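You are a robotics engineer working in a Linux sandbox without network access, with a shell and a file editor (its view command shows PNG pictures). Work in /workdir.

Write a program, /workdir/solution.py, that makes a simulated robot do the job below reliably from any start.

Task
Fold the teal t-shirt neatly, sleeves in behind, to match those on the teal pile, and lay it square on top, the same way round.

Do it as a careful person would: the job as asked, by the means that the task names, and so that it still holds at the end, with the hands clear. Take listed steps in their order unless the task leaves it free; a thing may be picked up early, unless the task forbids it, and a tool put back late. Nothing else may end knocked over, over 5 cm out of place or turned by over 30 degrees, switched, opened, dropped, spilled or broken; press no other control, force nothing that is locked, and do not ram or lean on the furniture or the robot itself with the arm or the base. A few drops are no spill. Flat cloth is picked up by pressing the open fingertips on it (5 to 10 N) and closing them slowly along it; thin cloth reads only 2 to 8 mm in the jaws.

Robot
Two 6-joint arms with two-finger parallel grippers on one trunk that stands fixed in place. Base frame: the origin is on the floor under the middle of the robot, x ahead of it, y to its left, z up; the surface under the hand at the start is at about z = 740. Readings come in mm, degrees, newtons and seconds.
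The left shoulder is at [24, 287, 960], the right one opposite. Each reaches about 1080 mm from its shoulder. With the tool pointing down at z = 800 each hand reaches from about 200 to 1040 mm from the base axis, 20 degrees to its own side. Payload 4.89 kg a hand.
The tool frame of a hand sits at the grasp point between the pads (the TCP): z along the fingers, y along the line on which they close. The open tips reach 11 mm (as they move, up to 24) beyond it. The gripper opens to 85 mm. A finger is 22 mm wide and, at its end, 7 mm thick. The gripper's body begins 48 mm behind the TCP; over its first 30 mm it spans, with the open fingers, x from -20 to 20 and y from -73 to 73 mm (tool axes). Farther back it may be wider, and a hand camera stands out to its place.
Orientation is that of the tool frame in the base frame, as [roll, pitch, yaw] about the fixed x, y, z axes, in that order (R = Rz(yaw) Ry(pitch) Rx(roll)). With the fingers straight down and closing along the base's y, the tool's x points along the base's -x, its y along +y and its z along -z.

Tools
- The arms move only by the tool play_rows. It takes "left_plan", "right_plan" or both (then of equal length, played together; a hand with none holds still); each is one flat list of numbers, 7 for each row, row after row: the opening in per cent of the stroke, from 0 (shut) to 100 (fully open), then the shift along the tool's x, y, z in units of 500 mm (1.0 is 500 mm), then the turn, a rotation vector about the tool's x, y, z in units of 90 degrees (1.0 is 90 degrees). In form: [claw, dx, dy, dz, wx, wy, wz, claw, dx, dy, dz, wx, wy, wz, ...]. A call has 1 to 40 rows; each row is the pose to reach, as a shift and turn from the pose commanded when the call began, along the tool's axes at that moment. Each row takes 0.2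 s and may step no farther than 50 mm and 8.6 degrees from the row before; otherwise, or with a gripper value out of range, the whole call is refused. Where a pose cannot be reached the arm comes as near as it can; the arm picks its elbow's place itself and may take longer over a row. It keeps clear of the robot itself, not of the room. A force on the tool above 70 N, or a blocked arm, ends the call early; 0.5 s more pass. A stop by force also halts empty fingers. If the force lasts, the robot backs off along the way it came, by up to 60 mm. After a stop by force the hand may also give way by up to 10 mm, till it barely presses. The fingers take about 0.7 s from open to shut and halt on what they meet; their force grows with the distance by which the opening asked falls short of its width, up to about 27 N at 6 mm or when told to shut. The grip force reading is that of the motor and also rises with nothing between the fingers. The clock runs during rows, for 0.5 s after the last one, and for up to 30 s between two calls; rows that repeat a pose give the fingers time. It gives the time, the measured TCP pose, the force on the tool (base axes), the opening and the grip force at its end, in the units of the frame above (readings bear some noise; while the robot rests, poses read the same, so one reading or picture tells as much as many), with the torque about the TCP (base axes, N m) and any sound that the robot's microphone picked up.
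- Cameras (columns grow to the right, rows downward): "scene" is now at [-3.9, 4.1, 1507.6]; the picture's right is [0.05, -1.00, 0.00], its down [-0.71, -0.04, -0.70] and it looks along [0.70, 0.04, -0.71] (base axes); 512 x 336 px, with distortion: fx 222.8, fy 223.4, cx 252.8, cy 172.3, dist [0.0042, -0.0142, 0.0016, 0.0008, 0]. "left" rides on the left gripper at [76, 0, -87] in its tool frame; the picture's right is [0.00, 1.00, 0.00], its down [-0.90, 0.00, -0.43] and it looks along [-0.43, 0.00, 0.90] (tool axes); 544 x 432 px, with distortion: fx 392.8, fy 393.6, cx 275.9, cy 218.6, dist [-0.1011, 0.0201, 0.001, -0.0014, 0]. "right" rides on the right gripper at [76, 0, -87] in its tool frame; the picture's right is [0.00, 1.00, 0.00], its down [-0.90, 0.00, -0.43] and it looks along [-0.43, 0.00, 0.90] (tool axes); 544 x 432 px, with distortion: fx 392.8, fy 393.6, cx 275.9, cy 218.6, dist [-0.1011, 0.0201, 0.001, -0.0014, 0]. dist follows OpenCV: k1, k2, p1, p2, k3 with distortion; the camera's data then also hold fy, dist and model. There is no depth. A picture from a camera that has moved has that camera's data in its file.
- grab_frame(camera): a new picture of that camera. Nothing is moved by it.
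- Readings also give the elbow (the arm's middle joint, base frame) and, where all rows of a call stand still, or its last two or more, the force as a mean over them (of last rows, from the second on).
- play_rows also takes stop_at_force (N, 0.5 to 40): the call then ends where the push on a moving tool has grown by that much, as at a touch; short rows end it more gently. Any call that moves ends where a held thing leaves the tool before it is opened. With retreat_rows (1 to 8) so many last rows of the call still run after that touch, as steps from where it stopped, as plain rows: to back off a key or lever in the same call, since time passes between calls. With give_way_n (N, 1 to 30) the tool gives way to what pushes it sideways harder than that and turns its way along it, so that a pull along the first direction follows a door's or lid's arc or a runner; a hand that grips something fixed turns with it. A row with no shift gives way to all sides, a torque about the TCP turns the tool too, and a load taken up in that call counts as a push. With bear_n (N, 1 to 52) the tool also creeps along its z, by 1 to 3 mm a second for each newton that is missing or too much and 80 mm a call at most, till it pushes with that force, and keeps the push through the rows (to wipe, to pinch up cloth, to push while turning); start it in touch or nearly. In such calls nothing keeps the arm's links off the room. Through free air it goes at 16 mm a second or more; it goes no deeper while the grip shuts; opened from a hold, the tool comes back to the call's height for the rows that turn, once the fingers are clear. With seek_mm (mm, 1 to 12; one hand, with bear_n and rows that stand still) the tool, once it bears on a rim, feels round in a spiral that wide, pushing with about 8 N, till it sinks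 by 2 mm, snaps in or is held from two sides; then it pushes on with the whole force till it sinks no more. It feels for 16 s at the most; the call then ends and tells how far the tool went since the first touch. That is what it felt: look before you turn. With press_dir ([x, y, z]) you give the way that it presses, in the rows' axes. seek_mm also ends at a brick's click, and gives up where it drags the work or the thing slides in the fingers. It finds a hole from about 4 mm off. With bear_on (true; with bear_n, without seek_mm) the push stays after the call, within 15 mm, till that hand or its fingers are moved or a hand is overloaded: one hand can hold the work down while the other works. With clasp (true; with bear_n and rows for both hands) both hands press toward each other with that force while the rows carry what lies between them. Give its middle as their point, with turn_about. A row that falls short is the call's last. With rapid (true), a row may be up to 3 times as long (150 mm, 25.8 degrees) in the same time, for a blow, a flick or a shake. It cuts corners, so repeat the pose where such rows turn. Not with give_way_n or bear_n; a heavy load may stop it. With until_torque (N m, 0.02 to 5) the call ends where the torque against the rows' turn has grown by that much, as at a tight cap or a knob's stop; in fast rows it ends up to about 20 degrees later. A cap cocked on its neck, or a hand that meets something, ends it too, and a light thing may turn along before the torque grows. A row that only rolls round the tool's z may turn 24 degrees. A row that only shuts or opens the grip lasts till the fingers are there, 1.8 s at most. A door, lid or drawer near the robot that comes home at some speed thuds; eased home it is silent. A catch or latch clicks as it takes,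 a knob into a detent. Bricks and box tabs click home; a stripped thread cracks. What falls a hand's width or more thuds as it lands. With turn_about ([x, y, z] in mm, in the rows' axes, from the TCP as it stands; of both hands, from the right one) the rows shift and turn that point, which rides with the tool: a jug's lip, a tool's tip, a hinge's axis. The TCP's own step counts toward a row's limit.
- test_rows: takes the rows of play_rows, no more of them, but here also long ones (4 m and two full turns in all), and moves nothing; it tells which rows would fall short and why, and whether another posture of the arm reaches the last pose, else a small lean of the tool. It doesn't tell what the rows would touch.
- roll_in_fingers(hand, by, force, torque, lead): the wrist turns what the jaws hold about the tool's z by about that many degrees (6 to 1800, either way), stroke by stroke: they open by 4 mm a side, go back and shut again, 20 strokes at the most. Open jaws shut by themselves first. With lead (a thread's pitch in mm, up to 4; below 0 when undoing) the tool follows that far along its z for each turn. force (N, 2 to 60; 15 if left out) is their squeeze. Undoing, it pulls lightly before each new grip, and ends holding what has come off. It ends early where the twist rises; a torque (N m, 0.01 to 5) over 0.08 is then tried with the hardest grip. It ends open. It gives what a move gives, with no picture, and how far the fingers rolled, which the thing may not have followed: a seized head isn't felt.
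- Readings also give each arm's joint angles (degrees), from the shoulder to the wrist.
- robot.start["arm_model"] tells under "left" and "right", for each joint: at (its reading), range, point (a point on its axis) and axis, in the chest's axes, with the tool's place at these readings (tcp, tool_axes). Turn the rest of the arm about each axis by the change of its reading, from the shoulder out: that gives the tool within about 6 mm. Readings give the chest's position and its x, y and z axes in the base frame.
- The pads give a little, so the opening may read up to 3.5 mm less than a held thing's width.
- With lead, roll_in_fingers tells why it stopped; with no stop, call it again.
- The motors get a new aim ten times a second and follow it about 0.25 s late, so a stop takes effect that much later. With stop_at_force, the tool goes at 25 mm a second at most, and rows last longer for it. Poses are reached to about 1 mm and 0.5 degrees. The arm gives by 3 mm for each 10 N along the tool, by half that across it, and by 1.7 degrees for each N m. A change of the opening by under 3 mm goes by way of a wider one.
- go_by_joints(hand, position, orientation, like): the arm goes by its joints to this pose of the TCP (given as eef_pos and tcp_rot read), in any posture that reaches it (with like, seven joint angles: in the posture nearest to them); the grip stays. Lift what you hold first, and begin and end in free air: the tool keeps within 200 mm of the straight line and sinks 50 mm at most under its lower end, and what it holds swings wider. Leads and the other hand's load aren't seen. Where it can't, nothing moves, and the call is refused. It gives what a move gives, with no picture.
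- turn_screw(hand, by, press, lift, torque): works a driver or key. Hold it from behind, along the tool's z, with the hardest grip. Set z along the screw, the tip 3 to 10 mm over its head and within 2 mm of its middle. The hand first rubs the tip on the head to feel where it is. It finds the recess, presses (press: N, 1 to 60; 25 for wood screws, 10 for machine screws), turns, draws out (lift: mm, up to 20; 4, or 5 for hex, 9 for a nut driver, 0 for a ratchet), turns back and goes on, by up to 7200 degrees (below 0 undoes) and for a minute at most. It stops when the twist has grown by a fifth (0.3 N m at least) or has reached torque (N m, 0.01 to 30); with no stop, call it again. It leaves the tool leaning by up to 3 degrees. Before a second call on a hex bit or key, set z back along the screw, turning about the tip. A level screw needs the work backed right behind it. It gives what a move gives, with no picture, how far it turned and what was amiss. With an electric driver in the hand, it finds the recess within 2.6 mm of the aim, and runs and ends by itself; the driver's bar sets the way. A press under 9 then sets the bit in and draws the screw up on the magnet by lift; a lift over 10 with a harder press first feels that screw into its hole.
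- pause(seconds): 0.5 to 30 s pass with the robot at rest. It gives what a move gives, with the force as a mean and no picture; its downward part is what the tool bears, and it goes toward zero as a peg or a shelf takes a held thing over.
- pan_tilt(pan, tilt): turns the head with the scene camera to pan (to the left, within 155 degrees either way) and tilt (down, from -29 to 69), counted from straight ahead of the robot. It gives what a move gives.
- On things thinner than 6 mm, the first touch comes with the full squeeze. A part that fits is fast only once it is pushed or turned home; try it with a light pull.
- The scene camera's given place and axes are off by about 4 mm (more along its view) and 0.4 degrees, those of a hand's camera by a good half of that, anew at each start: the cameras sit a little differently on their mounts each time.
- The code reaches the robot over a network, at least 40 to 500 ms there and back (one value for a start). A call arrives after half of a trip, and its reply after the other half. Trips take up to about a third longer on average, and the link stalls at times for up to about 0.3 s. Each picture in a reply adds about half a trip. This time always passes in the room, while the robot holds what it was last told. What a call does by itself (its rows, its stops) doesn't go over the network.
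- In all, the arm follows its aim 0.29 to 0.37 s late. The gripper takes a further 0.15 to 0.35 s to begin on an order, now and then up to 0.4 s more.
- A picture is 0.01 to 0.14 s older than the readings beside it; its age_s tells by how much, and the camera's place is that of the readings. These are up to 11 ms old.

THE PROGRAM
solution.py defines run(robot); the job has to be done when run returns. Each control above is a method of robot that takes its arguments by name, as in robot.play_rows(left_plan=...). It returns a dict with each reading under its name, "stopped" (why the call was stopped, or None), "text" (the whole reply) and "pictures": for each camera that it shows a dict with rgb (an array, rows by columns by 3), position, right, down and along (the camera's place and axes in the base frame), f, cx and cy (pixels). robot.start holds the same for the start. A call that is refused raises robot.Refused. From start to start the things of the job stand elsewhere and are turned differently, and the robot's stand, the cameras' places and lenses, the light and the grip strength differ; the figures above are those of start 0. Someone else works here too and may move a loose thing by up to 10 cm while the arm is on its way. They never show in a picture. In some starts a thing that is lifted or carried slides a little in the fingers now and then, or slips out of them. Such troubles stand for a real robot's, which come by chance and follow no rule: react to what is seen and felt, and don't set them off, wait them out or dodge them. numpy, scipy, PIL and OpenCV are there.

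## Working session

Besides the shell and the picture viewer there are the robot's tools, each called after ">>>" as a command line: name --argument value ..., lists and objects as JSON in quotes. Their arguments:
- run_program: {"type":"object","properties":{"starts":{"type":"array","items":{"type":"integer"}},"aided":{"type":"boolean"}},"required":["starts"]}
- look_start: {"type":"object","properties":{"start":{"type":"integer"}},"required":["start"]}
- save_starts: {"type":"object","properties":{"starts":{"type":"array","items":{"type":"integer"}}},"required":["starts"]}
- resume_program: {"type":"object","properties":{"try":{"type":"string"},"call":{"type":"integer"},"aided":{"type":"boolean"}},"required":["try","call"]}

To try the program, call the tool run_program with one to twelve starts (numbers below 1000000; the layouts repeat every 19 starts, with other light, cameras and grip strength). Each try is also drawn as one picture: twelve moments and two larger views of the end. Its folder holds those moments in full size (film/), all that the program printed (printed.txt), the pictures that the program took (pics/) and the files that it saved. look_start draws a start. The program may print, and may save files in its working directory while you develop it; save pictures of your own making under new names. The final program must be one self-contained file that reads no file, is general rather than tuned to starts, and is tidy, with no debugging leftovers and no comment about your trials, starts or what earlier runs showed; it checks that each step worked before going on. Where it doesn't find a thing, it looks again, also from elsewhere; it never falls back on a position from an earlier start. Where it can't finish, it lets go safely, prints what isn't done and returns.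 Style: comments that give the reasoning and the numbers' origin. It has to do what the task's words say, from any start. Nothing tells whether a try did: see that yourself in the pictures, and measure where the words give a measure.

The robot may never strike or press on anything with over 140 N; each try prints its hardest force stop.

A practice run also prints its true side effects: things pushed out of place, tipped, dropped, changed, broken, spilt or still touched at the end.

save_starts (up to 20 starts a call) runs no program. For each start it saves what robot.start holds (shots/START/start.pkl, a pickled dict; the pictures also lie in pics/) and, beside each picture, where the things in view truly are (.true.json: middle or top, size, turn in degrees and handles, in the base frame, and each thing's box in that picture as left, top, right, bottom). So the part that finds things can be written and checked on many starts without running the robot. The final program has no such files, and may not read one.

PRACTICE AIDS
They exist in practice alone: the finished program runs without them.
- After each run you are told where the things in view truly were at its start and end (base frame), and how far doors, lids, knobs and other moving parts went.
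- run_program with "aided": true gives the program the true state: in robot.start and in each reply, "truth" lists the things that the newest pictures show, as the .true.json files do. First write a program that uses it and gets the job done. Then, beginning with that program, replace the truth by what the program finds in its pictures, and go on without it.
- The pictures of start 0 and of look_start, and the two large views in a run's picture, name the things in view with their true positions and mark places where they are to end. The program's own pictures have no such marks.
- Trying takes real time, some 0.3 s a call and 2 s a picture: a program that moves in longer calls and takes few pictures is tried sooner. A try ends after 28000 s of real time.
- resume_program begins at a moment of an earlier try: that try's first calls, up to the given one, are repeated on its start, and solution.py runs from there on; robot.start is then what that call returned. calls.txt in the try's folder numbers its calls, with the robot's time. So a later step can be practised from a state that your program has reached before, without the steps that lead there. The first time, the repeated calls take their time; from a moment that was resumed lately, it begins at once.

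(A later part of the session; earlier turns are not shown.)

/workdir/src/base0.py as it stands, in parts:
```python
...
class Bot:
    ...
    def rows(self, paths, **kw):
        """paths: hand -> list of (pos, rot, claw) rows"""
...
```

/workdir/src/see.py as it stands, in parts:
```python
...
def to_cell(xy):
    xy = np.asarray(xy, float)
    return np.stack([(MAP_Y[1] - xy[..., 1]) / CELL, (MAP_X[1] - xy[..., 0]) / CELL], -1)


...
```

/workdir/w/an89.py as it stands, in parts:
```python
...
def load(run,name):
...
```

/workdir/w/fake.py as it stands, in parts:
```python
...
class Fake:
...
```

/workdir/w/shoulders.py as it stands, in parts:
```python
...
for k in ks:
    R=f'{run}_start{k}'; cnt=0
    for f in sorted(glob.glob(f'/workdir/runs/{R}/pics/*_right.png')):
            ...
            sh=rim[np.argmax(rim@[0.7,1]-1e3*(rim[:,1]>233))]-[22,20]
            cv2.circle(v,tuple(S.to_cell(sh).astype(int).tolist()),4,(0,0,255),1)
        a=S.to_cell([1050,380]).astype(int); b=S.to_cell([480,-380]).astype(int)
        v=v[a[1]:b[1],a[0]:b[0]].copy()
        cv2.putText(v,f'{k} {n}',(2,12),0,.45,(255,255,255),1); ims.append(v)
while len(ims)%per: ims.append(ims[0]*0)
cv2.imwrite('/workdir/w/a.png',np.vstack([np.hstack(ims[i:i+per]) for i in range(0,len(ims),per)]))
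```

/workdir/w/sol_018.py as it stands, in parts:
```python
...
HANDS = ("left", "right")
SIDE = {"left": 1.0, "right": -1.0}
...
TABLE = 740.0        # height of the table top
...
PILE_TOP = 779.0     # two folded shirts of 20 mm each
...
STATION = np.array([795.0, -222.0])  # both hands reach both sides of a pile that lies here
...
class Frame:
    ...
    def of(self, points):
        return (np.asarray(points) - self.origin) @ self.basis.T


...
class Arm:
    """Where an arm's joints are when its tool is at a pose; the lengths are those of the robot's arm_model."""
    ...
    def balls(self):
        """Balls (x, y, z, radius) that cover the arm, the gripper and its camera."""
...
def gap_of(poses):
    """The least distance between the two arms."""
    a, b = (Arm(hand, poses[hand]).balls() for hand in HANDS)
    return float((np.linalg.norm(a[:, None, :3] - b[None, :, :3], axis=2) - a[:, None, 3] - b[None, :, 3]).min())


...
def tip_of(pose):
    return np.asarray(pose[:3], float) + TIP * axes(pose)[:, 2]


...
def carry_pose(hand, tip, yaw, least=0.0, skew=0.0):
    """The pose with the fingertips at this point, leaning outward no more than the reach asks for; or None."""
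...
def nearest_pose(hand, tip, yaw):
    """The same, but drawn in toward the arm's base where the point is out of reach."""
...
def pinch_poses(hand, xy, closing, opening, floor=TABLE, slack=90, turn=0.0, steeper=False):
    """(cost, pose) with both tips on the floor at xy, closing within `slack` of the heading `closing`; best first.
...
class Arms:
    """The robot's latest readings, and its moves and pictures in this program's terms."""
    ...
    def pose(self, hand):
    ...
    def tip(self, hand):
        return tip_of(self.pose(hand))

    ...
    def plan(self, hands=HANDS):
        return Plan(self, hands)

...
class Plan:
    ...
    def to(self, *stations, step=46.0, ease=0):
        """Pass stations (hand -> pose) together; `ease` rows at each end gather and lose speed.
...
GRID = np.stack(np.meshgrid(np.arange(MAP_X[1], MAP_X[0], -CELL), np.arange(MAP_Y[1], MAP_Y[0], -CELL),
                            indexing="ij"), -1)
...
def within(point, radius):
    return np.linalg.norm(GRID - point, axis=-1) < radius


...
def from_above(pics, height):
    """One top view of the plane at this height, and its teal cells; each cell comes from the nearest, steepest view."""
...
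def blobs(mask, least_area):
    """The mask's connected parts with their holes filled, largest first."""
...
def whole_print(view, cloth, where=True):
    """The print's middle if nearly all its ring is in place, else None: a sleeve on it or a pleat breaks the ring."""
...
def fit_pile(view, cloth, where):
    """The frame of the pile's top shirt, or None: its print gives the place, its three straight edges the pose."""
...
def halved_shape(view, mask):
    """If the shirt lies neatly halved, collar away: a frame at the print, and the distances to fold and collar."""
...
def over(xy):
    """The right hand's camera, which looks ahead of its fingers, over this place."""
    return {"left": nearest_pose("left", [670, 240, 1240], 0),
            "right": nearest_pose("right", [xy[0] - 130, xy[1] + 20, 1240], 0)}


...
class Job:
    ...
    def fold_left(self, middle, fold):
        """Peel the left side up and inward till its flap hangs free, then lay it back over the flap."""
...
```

View /workdir/w/a.png

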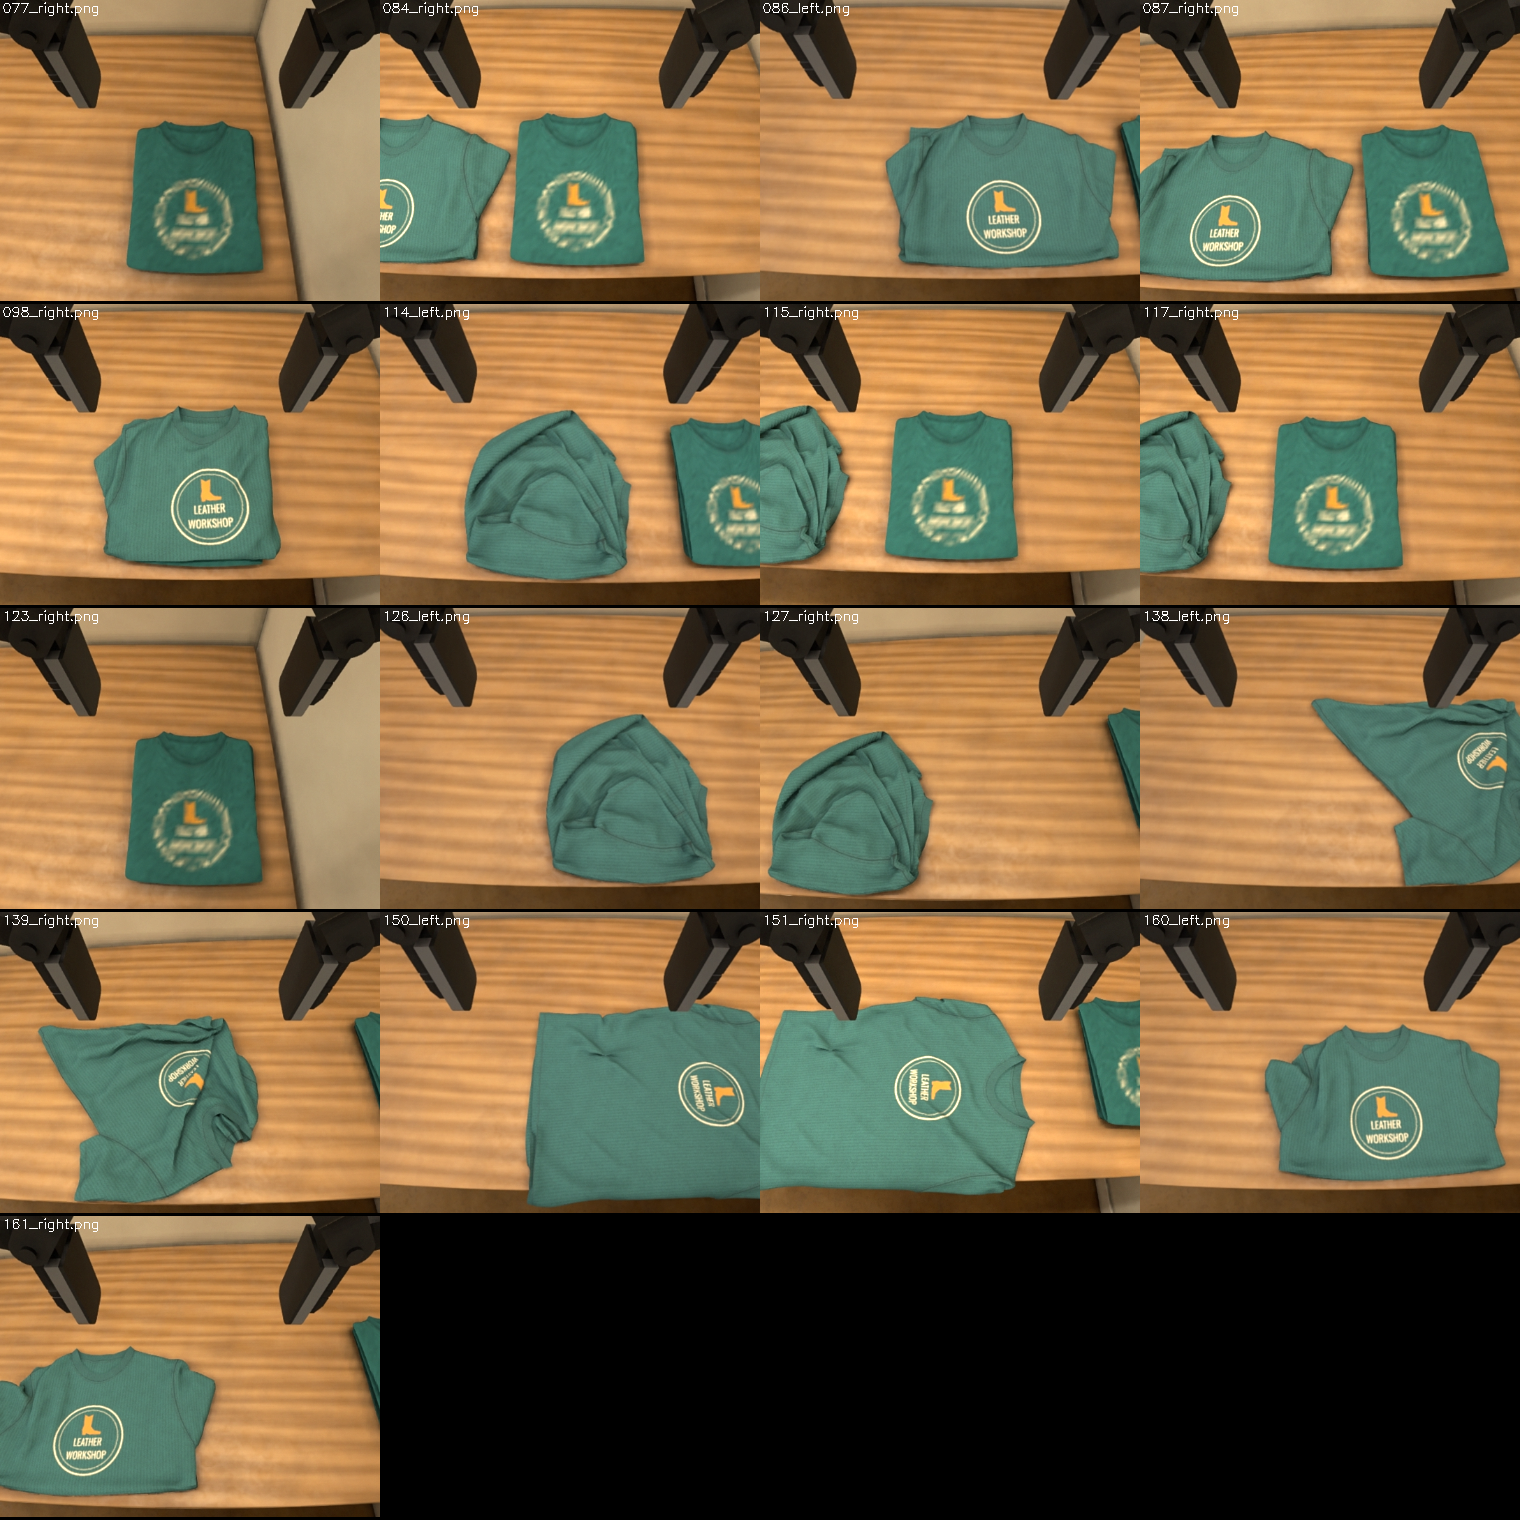

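View /workdir/runs/018_start107/film.png

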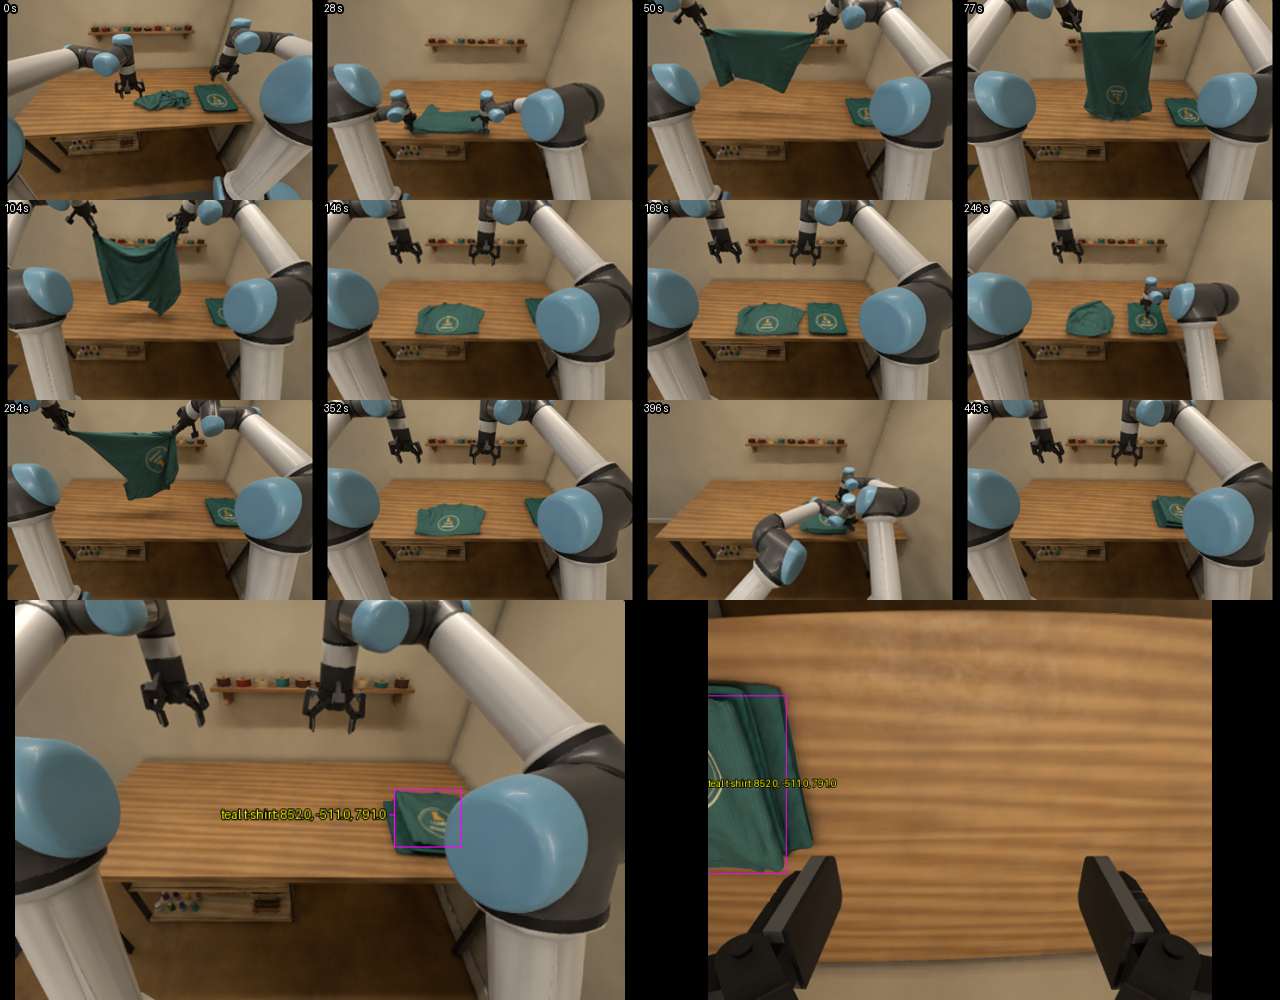

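```bash
cd /workdir && cat > w/re107.py <<'EOF'
import sys; sys.path.insert(0,'/workdir/w')
import an89; from an89 import load
import numpy as np, cv2
from fake import Fake
exec(open('/workdir/w/sol_018.py').read())
R='018_start107'
p=load(R,'084_right'); v,c=from_above([p],PILE_TOP); pile=fit_pile(v,c,within(STATION,350)); print('pile',pile.origin,pile.yaw)
ps=[load(R,'086_left'),load(R,'087_right')]; v,c=from_above(ps,TABLE+12); c&=(GRID[...,0]>570)&(pile.of(GRID)[...,1]>158)
fr,fold,top=halved_shape(v,blobs(c,25000)[0]); print('half',fr.origin,fr.yaw,fold,top)
p=load(R,'098_right'); v,c=from_above([p],PILE_TOP+14); mid=whole_print(v,c,within(pile.origin,260)); print('print',pile.of(mid))
r=Fake(lambda c,s:None); r.s['left_grasp_force']=r.s['right_grasp_force']=25
job=Job(r); job.pile=pile
job.arms.plan().to(over(pile.origin)).play()
names=['upper','elbow','fore','w1','w2','w3','body','fing','knuck','cam']
def lab(hand,pose):
    a=Arm(hand,pose); B=a.balls(); out=[]; k=0; 
    rs=B[:,3]; 
    return B
op=Arms.play
def play(self,rows,**o):
    n=len(next(iter(rows.values()))); print('call',n,o)
    if not o:
      for i in range(n):
        P={h:rows[h][i][0] if h in rows else self.pose(h) for h in HANDS}
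        a,b=(Arm(h,P[h]).balls() for h in HANDS)
        D=np.linalg.norm(a[:,None,:3]-b[None,:,:3],axis=2)-a[:,None,3]-b[None,:,3]; ia,ib=np.unravel_index(D.argmin(),D.shape)
        if D.min()<70: print('  ',i+1,*[f'{tip_of(p).round()} {p[3:].round()}' for p in P.values()],round(D.min()),'L',len(a)-ia,a[ia].round(),'R',len(b)-ib,b[ib].round(), 'dist',round(np.linalg.norm(tip_of(P['left'])-tip_of(P['right']))))
    return op(self,rows,**o)
Arms.play=play
np.set_printoptions(suppress=True,linewidth=200)
cnt=[0]
ow=Arms.width
def width(self,h):
    w=ow(self,h)
    if h=='right' and w<10 and self.tip('right')[0]<pile.origin[0]+mid[0]*0+LIM: return 5.0
    return w
LIM=float(sys.argv[1]); Arms.width=width
job.fold_left(mid,fold)
EOF
python3 w/re107.py 100
```

```text
pile [ 795.3283807  -224.42294944] -1.1336008612070985
half [714.28318376 226.49425633] -0.3478629584634959 104.33333333333333 250.0
print [-63.45447943 -29.13613835]
call 16 {}
   9 [652. -52. 952.] [-1.  0.  0.] [ 862. -137.  952.] [-1.  0. -0.] 56 L 19 [ 652.  -52. 1214.   44.] R 23 [ 749. -157. 1214.   44.] dist 227
   10 [650. -84. 920.] [-1.  0.  0.] [ 884. -129.  920.] [-1.  0. -0.] 50 L 19 [ 650.  -84. 1182.   44.] R 23 [ 771. -150. 1182.   44.] dist 239
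   11 [ 648. -117.  888.] [-1.  0. -0.] [ 903. -122.  888.] [-1.  0. -0.] 57 L 19 [ 648. -117. 1150.   44.] R 23 [ 790. -144. 1150.   44.] dist 255
   12 [ 648. -117.  858.] [-1.  0.  0.] [ 904. -122.  858.] [-1.  0.  0.] 58 L 19 [ 648. -117. 1120.   44.] R 23 [ 791. -144. 1120.   44.] dist 257
   13 [ 648. -117.  828.] [-1.  0. -0.] [ 906. -122.  828.] [-1.  0. -0.] 60 L 19 [ 648. -117. 1090.   44.] R 23 [ 793. -143. 1090.   44.] dist 258
   14 [ 648. -117.  817.] [-1.  0.  0.] [ 906. -122.  817.] [-1.  0.  0.] 60 L 19 [ 648. -117. 1079.   44.] R 23 [ 793. -143. 1079.   44.] dist 258
   15 [ 648. -117.  806.] [-1.  0.  0.] [ 906. -122.  806.] [-1.  0.  0.] 60 L 19 [ 648. -117. 1068.   44.] R 23 [ 793. -143. 1068.   44.] dist 258
   16 [ 648. -117.  794.] [-1.  0. -0.] [ 906. -122.  794.] [-1.  0. -0.] 60 L 19 [ 648. -117. 1056.   44.] R 23 [ 793. -143. 1056.   44.] dist 258
call 19 {'bear_n': 7}
call 3 {}
   1 [ 648. -117.  794.] [-1.  0.  0.] [ 906. -122.  794.] [-1. -0. -0.] 60 L 19 [ 648. -117. 1056.   44.] R 23 [ 793. -143. 1056.   44.] dist 258
   2 [ 648. -117.  794.] [-1.  0.  0.] [ 906. -122.  819.] [-1. -0. -0.] 60 L 18 [ 648. -117. 1071.   44.] R 23 [ 793. -143. 1081.   44.] dist 260
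   3 [ 648. -117.  794.] [-1.  0.  0.] [ 906. -122.  844.] [-1. -0. -0.] 64 L 18 [ 648. -117. 1071.   44.] R 23 [ 793. -143. 1106.   44.] dist 263
call 7 {}
   1 [ 648. -117.  794.] [-1.  0.  0.] [ 891. -121.  866.] [-1. -0. -0.] 57 L 18 [ 648. -117. 1071.   44.] R 23 [ 778. -143. 1128.   44.] dist 254
   2 [ 648. -117.  794.] [-1.  0.  0.] [ 876. -121.  888.] [-1.  0.  0.] 54 L 18 [ 648. -117. 1071.   44.] R 23 [ 763. -143. 1150.   44.] dist 247
   3 [ 648. -117.  794.] [-1.  0.  0.] [ 876. -121.  858.] [-1.  0.  0.] 40 L 18 [ 648. -117. 1071.   44.] R 23 [ 763. -143. 1120.   44.] dist 237
   4 [ 648. -117.  794.] [-1.  0.  0.] [ 876. -121.  828.] [-1.  0.  0.] 32 L 18 [ 648. -117. 1071.   44.] R 23 [ 763. -143. 1090.   44.] dist 231
   5 [ 648. -117.  794.] [-1.  0.  0.] [ 876. -121.  817.] [-1.  0.  0.] 31 L 18 [ 648. -117. 1071.   44.] R 23 [ 763. -143. 1079.   44.] dist 229
   6 [ 648. -117.  794.] [-1.  0.  0.] [ 876. -121.  806.] [-1.  0.  0.] 31 L 18 [ 648. -117. 1071.   44.] R 23 [ 763. -143. 1068.   44.] dist 229
   7 [ 648. -117.  794.] [-1.  0.  0.] [ 876. -121.  794.] [-1.  0.  0.] 31 L 19 [ 648. -117. 1056.   44.] R 23 [ 763. -143. 1056.   44.] dist 228
call 19 {'bear_n': 7}
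call 12 {}
   1 [ 647. -123.  801.] [-1.  1. -1.] [ 876. -128.  801.] [-1. -0. -0.] 35 L 19 [ 643. -119. 1063.   44.] R 23 [ 763. -149. 1063.   44.] dist 229
   2 [ 646. -136.  813.] [-1.  3. -3.] [ 876. -141.  813.] [-1. -0. -0.] 45 L 19 [ 635. -125. 1075.   44.] R 23 [ 763. -161. 1075.   44.] dist 230
   3 [ 645. -156.  832.] [-1.  5. -5.] [ 877. -161.  832.] [-1. -0. -0.] 60 L 17 [ 624. -134. 1075.   44.] R 23 [ 763. -178. 1094.   44.] dist 232
   6 [ 643. -215.  889.] [-1.  6. -7.] [ 877. -220.  889.] [-1.  0.  0.] 65 L 17 [ 617. -187. 1131.   44.] R 23 [ 762. -229. 1151.   44.] dist 234
   7 [ 642. -234.  908.] [-1.  5. -5.] [ 877. -239.  908.] [-1.  0.  0.] 57 L 17 [ 622. -212. 1151.   44.] R 23 [ 762. -246. 1170.   44.] dist 234
   8 [ 642. -254.  927.] [-1.  4. -6.] [ 876. -259.  927.] [-1.  0.  0.] 56 L 17 [ 623. -229. 1169.   44.] R 23 [ 761. -262. 1189.   44.] dist 234
   9 [ 642. -274.  946.] [ -1.   6. -10.] [ 876. -278.  946.] [-1.  0.  0.] 66 L 23 [ 528. -154. 1180.   44.] R 43 [ 384. -233. 1233.   62.] dist 234
   10 [ 641. -294.  965.] [ -1.   8. -15.] [ 875. -298.  965.] [-1.  0.  0.] 64 L 23 [ 522. -156. 1186.   44.] R 43 [ 384. -241. 1238.   62.] dist 234
   11 [ 641. -307.  978.] [ -1.   9. -17.] [ 875. -311.  978.] [-1.  0.  0.] 63 L 23 [ 519. -157. 1189.   44.] R 43 [ 385. -246. 1240.   62.] dist 234
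   12 [ 641. -313.  984.] [ -1.   9. -19.] [ 875. -318.  984.] [-1.  0.  0.] 62 L 23 [ 517. -158. 1190.   44.] R 43 [ 385. -249. 1242.   62.] dist 234
call 14 {}
   1 [ 641. -307.  979.] [ -1.   9. -18.] [ 875. -312.  979.] [-1. -0. -0.] 63 L 23 [ 519. -157. 1189.   44.] R 43 [ 385. -246. 1241.   62.] dist 234
   2 [ 641. -295.  969.] [ -1.   8. -15.] [ 875. -300.  969.] [-1. -0. -0.] 64 L 23 [ 521. -155. 1188.   44.] R 43 [ 384. -242. 1238.   62.] dist 234
   3 [ 641. -277.  954.] [ -1.   7. -12.] [ 876. -282.  954.] [-1. -0. -0.] 66 L 23 [ 526. -152. 1184.   44.] R 43 [ 384. -235. 1234.   62.] dist 234
   4 [ 642. -259.  939.] [-1.  5. -8.] [ 876. -264.  940.] [-1. -0. -0.] 61 L 17 [ 619. -225. 1181.   44.] R 23 [ 761. -267. 1202.   44.] dist 234
   5 [ 642. -241.  925.] [-1.  4. -5.] [ 876. -246.  925.] [-1.  0.  0.] 53 L 17 [ 625. -222. 1168.   44.] R 23 [ 762. -251. 1187.   44.] dist 234
   6 [ 643. -223.  910.] [-1.  5. -6.] [ 877. -228.  910.] [-1.  0.  0.] 59 L 17 [ 621. -200. 1153.   44.] R 23 [ 762. -236. 1172.   44.] dist 234
   7 [ 643. -205.  895.] [-1.  6. -7.] [ 877. -210.  896.] [-1.  0.  0.] 66 L 17 [ 617. -178. 1137.   44.] R 23 [ 763. -221. 1158.   44.] dist 234
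call 16 {}
```

```bash
cd /workdir && python3 - <<'EOF'
import cv2,glob,numpy as np
ims=[]
for run,ks in (('017',[84,85,86,87,88,89,91,92,93,94,95]),('016',range(72,84))):
    for k in ks:
        im=cv2.imread(f'runs/{run}_start{k}/film.png')[600:1000,708:1212][::-1,::-1]
        im=cv2.resize(np.ascontiguousarray(im),None,fx=.62,fy=.62,interpolation=cv2.INTER_AREA); im=cv2.convertScaleAbs(im,alpha=120/im.mean())
        cv2.putText(im,str(k),(2,12),0,.45,(255,255,255),1); ims.append(im)
while len(ims)%5: ims.append(ims[0]*0)
cv2.imwrite('w/a.png',np.vstack([np.hstack(ims[i:i+5]) for i in range(0,len(ims),5)]))
EOF
cat > /tmp/r.py <<'EOF'
exec(open('/workdir/w/sol_018.py').read())
for y in (150,180,205,215):
    x=700
    while pinch_poses("right", np.array([x+5,y]), 110, 50, slack=30): x+=5
    print(y,x)
for x in (925,945,965,985,1005):
    ps={h:carry_pose(h,[x,SIDE[h]*228,1394],SIDE[h]*45) for h in HANDS}
    print(x,{h:None if p is None else p.round() for h,p in ps.items()})
for xe in (370,400,430,460):
  for sx in (830,870,900):
    best=pinch_poses("right", np.array([sx,205]), 110, 50, turn=-90)[0][1]
    print(xe,sx,round(gap_of({'left':nearest_pose('left',[xe,228,830],45),'right':best})),end='; ')
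  print()
EOF
python3 /tmp/r.py
```

```text
150 940
180 910
205 890
215 885
925 {'left': array([ 909.,  232., 1405.,   45.,   56.,  -12.]), 'right': array([ 909., -232., 1405.,  -45.,   56.,   12.])}
945 {'left': array([ 928.,  232., 1404.,   45.,   59.,  -13.]), 'right': array([ 928., -232., 1404.,  -45.,   59.,   13.])}
965 {'left': array([ 948.,  232., 1403.,   45.,   62.,  -13.]), 'right': array([ 948., -232., 1403.,  -45.,   62.,   13.])}
985 {'left': array([ 967.,  232., 1401.,   45.,   68.,  -14.]), 'right': array([ 967., -232., 1401.,  -45.,   68.,   14.])}
1005 {'left': array([ 986.,  232., 1399.,   45.,   73.,  -15.]), 'right': array([ 986., -232., 1399.,  -45.,   73.,   15.])}
370 830 163; 370 870 150; 370 900 193; 
400 830 150; 400 870 151; 400 900 187; 
430 830 123; 430 870 140; 430 900 185; 
460 830 96; 460 870 113; 460 900 186; 
```

View /workdir/w/a.png

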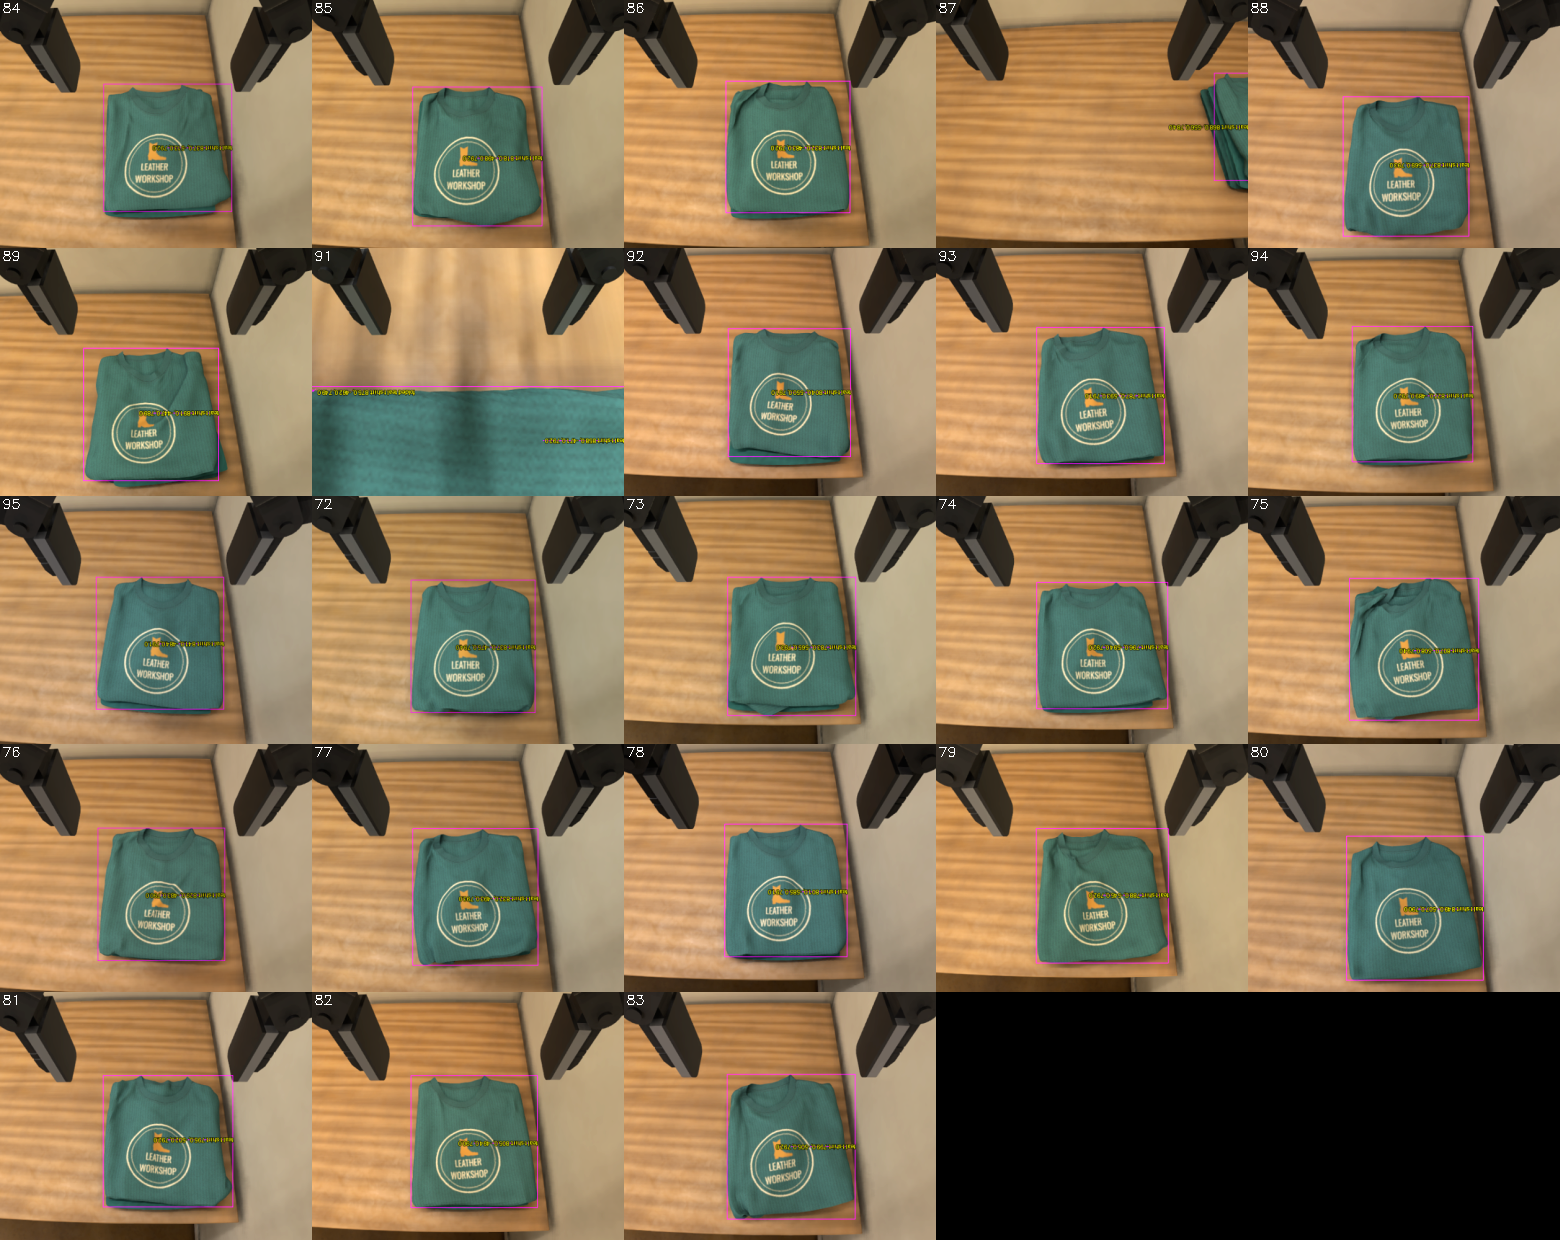

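```bash
cd /workdir && python3 - <<'EOF'
s=open('w/shoulders.py').read()
s=s.replace("""            cv2.circle(v,tuple(S.to_cell(sh).astype(int).tolist()),4,(0,0,255),1)
""","""            cv2.circle(v,tuple(S.to_cell(sh).astype(int).tolist()),4,(0,0,255),1)
            sh=rim[np.argmax(rim@[0.95,1]-1e3*(rim[:,1]>233))]-[22,20]
            cv2.circle(v,tuple(S.to_cell(sh).astype(int).tolist()),2,(0,255,255),-1)
            if abs(S.GRID[b[0]][:,1].max()-260)>60: cnt-=1; continue
""").replace("R=f'{run}_start{k}'","R=f'{\"017\" if int(k)<100 else \"018\"}_start{k}'").replace("a=S.to_cell([1050,380]).astype(int); b=S.to_cell([480,-380]).astype(int)\n        v=v[a[1]:b[1],a[0]:b[0]].copy()","a=S.to_cell([1000,320]).astype(int); b=S.to_cell([650,-50]).astype(int)\n        v=cv2.resize(v[a[1]:b[1],a[0]:b[0]],None,fx=1.7,fy=1.7)")
open('w/shoulders2.py','w').write(s)
EOF
python3 w/shoulders2.py x 84,85,86,87,88,89,91,92,93,94,95,103,104,105,106,107,108,109,110,111,112,113,114 6 1
```

```text
(no output)
```

View /workdir/w/a.png

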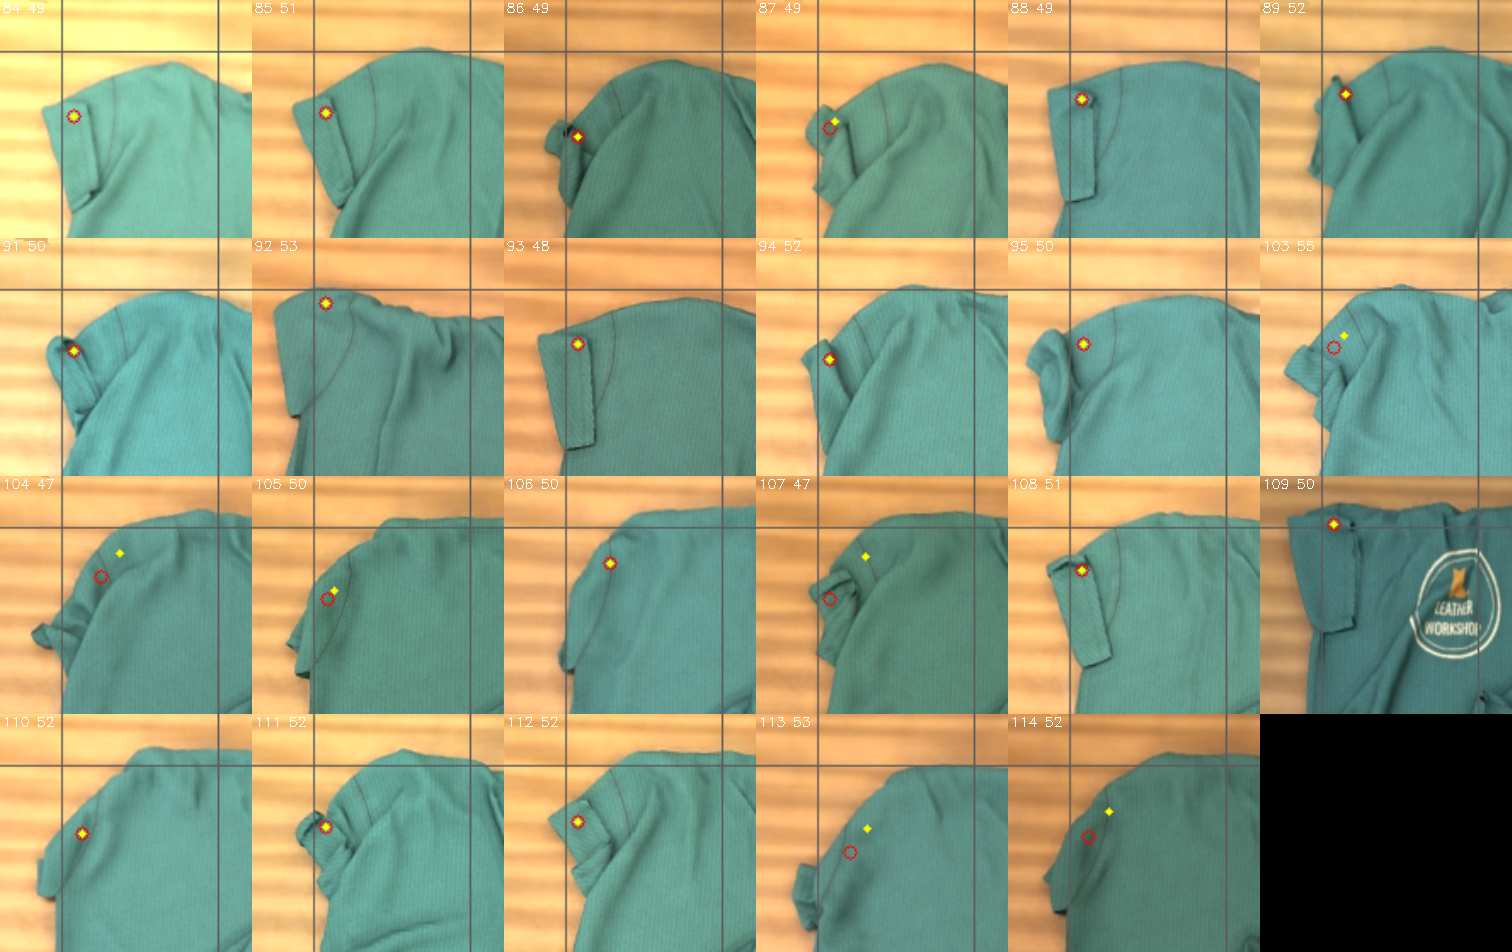

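```bash
cd /workdir && python3 - <<'EOF'
import cv2,glob,numpy as np
fs=['017_start90/pics/'+f for f in sorted(x.split('/')[-1] for x in glob.glob('runs/017_start90/pics/*scene.png'))[5:8]]+['017_start92/pics/'+f for f in sorted(x.split('/')[-1] for x in glob.glob('runs/017_start92/pics/*scene.png'))[6:8]]+['017_start84/pics/'+f for f in sorted(x.split('/')[-1] for x in glob.glob('runs/017_start84/pics/*scene.png'))[6:7]]
ims=[]
for f in fs:
    im=cv2.imread('runs/'+f)[0:336,100:400]; im=cv2.resize(im,None,fx=1.7,fy=1.7,interpolation=cv2.INTER_CUBIC); im=cv2.convertScaleAbs(im,alpha=125/im.mean())
    cv2.putText(im,f[9:11]+' '+f[-13:-10],(2,12),0,.45,(255,255,255),1); ims.append(im)
cv2.imwrite('w/a.png',np.vstack([np.hstack(ims[:3]),np.hstack(ims[3:])]))
EOF
```

```text
(no output)
```

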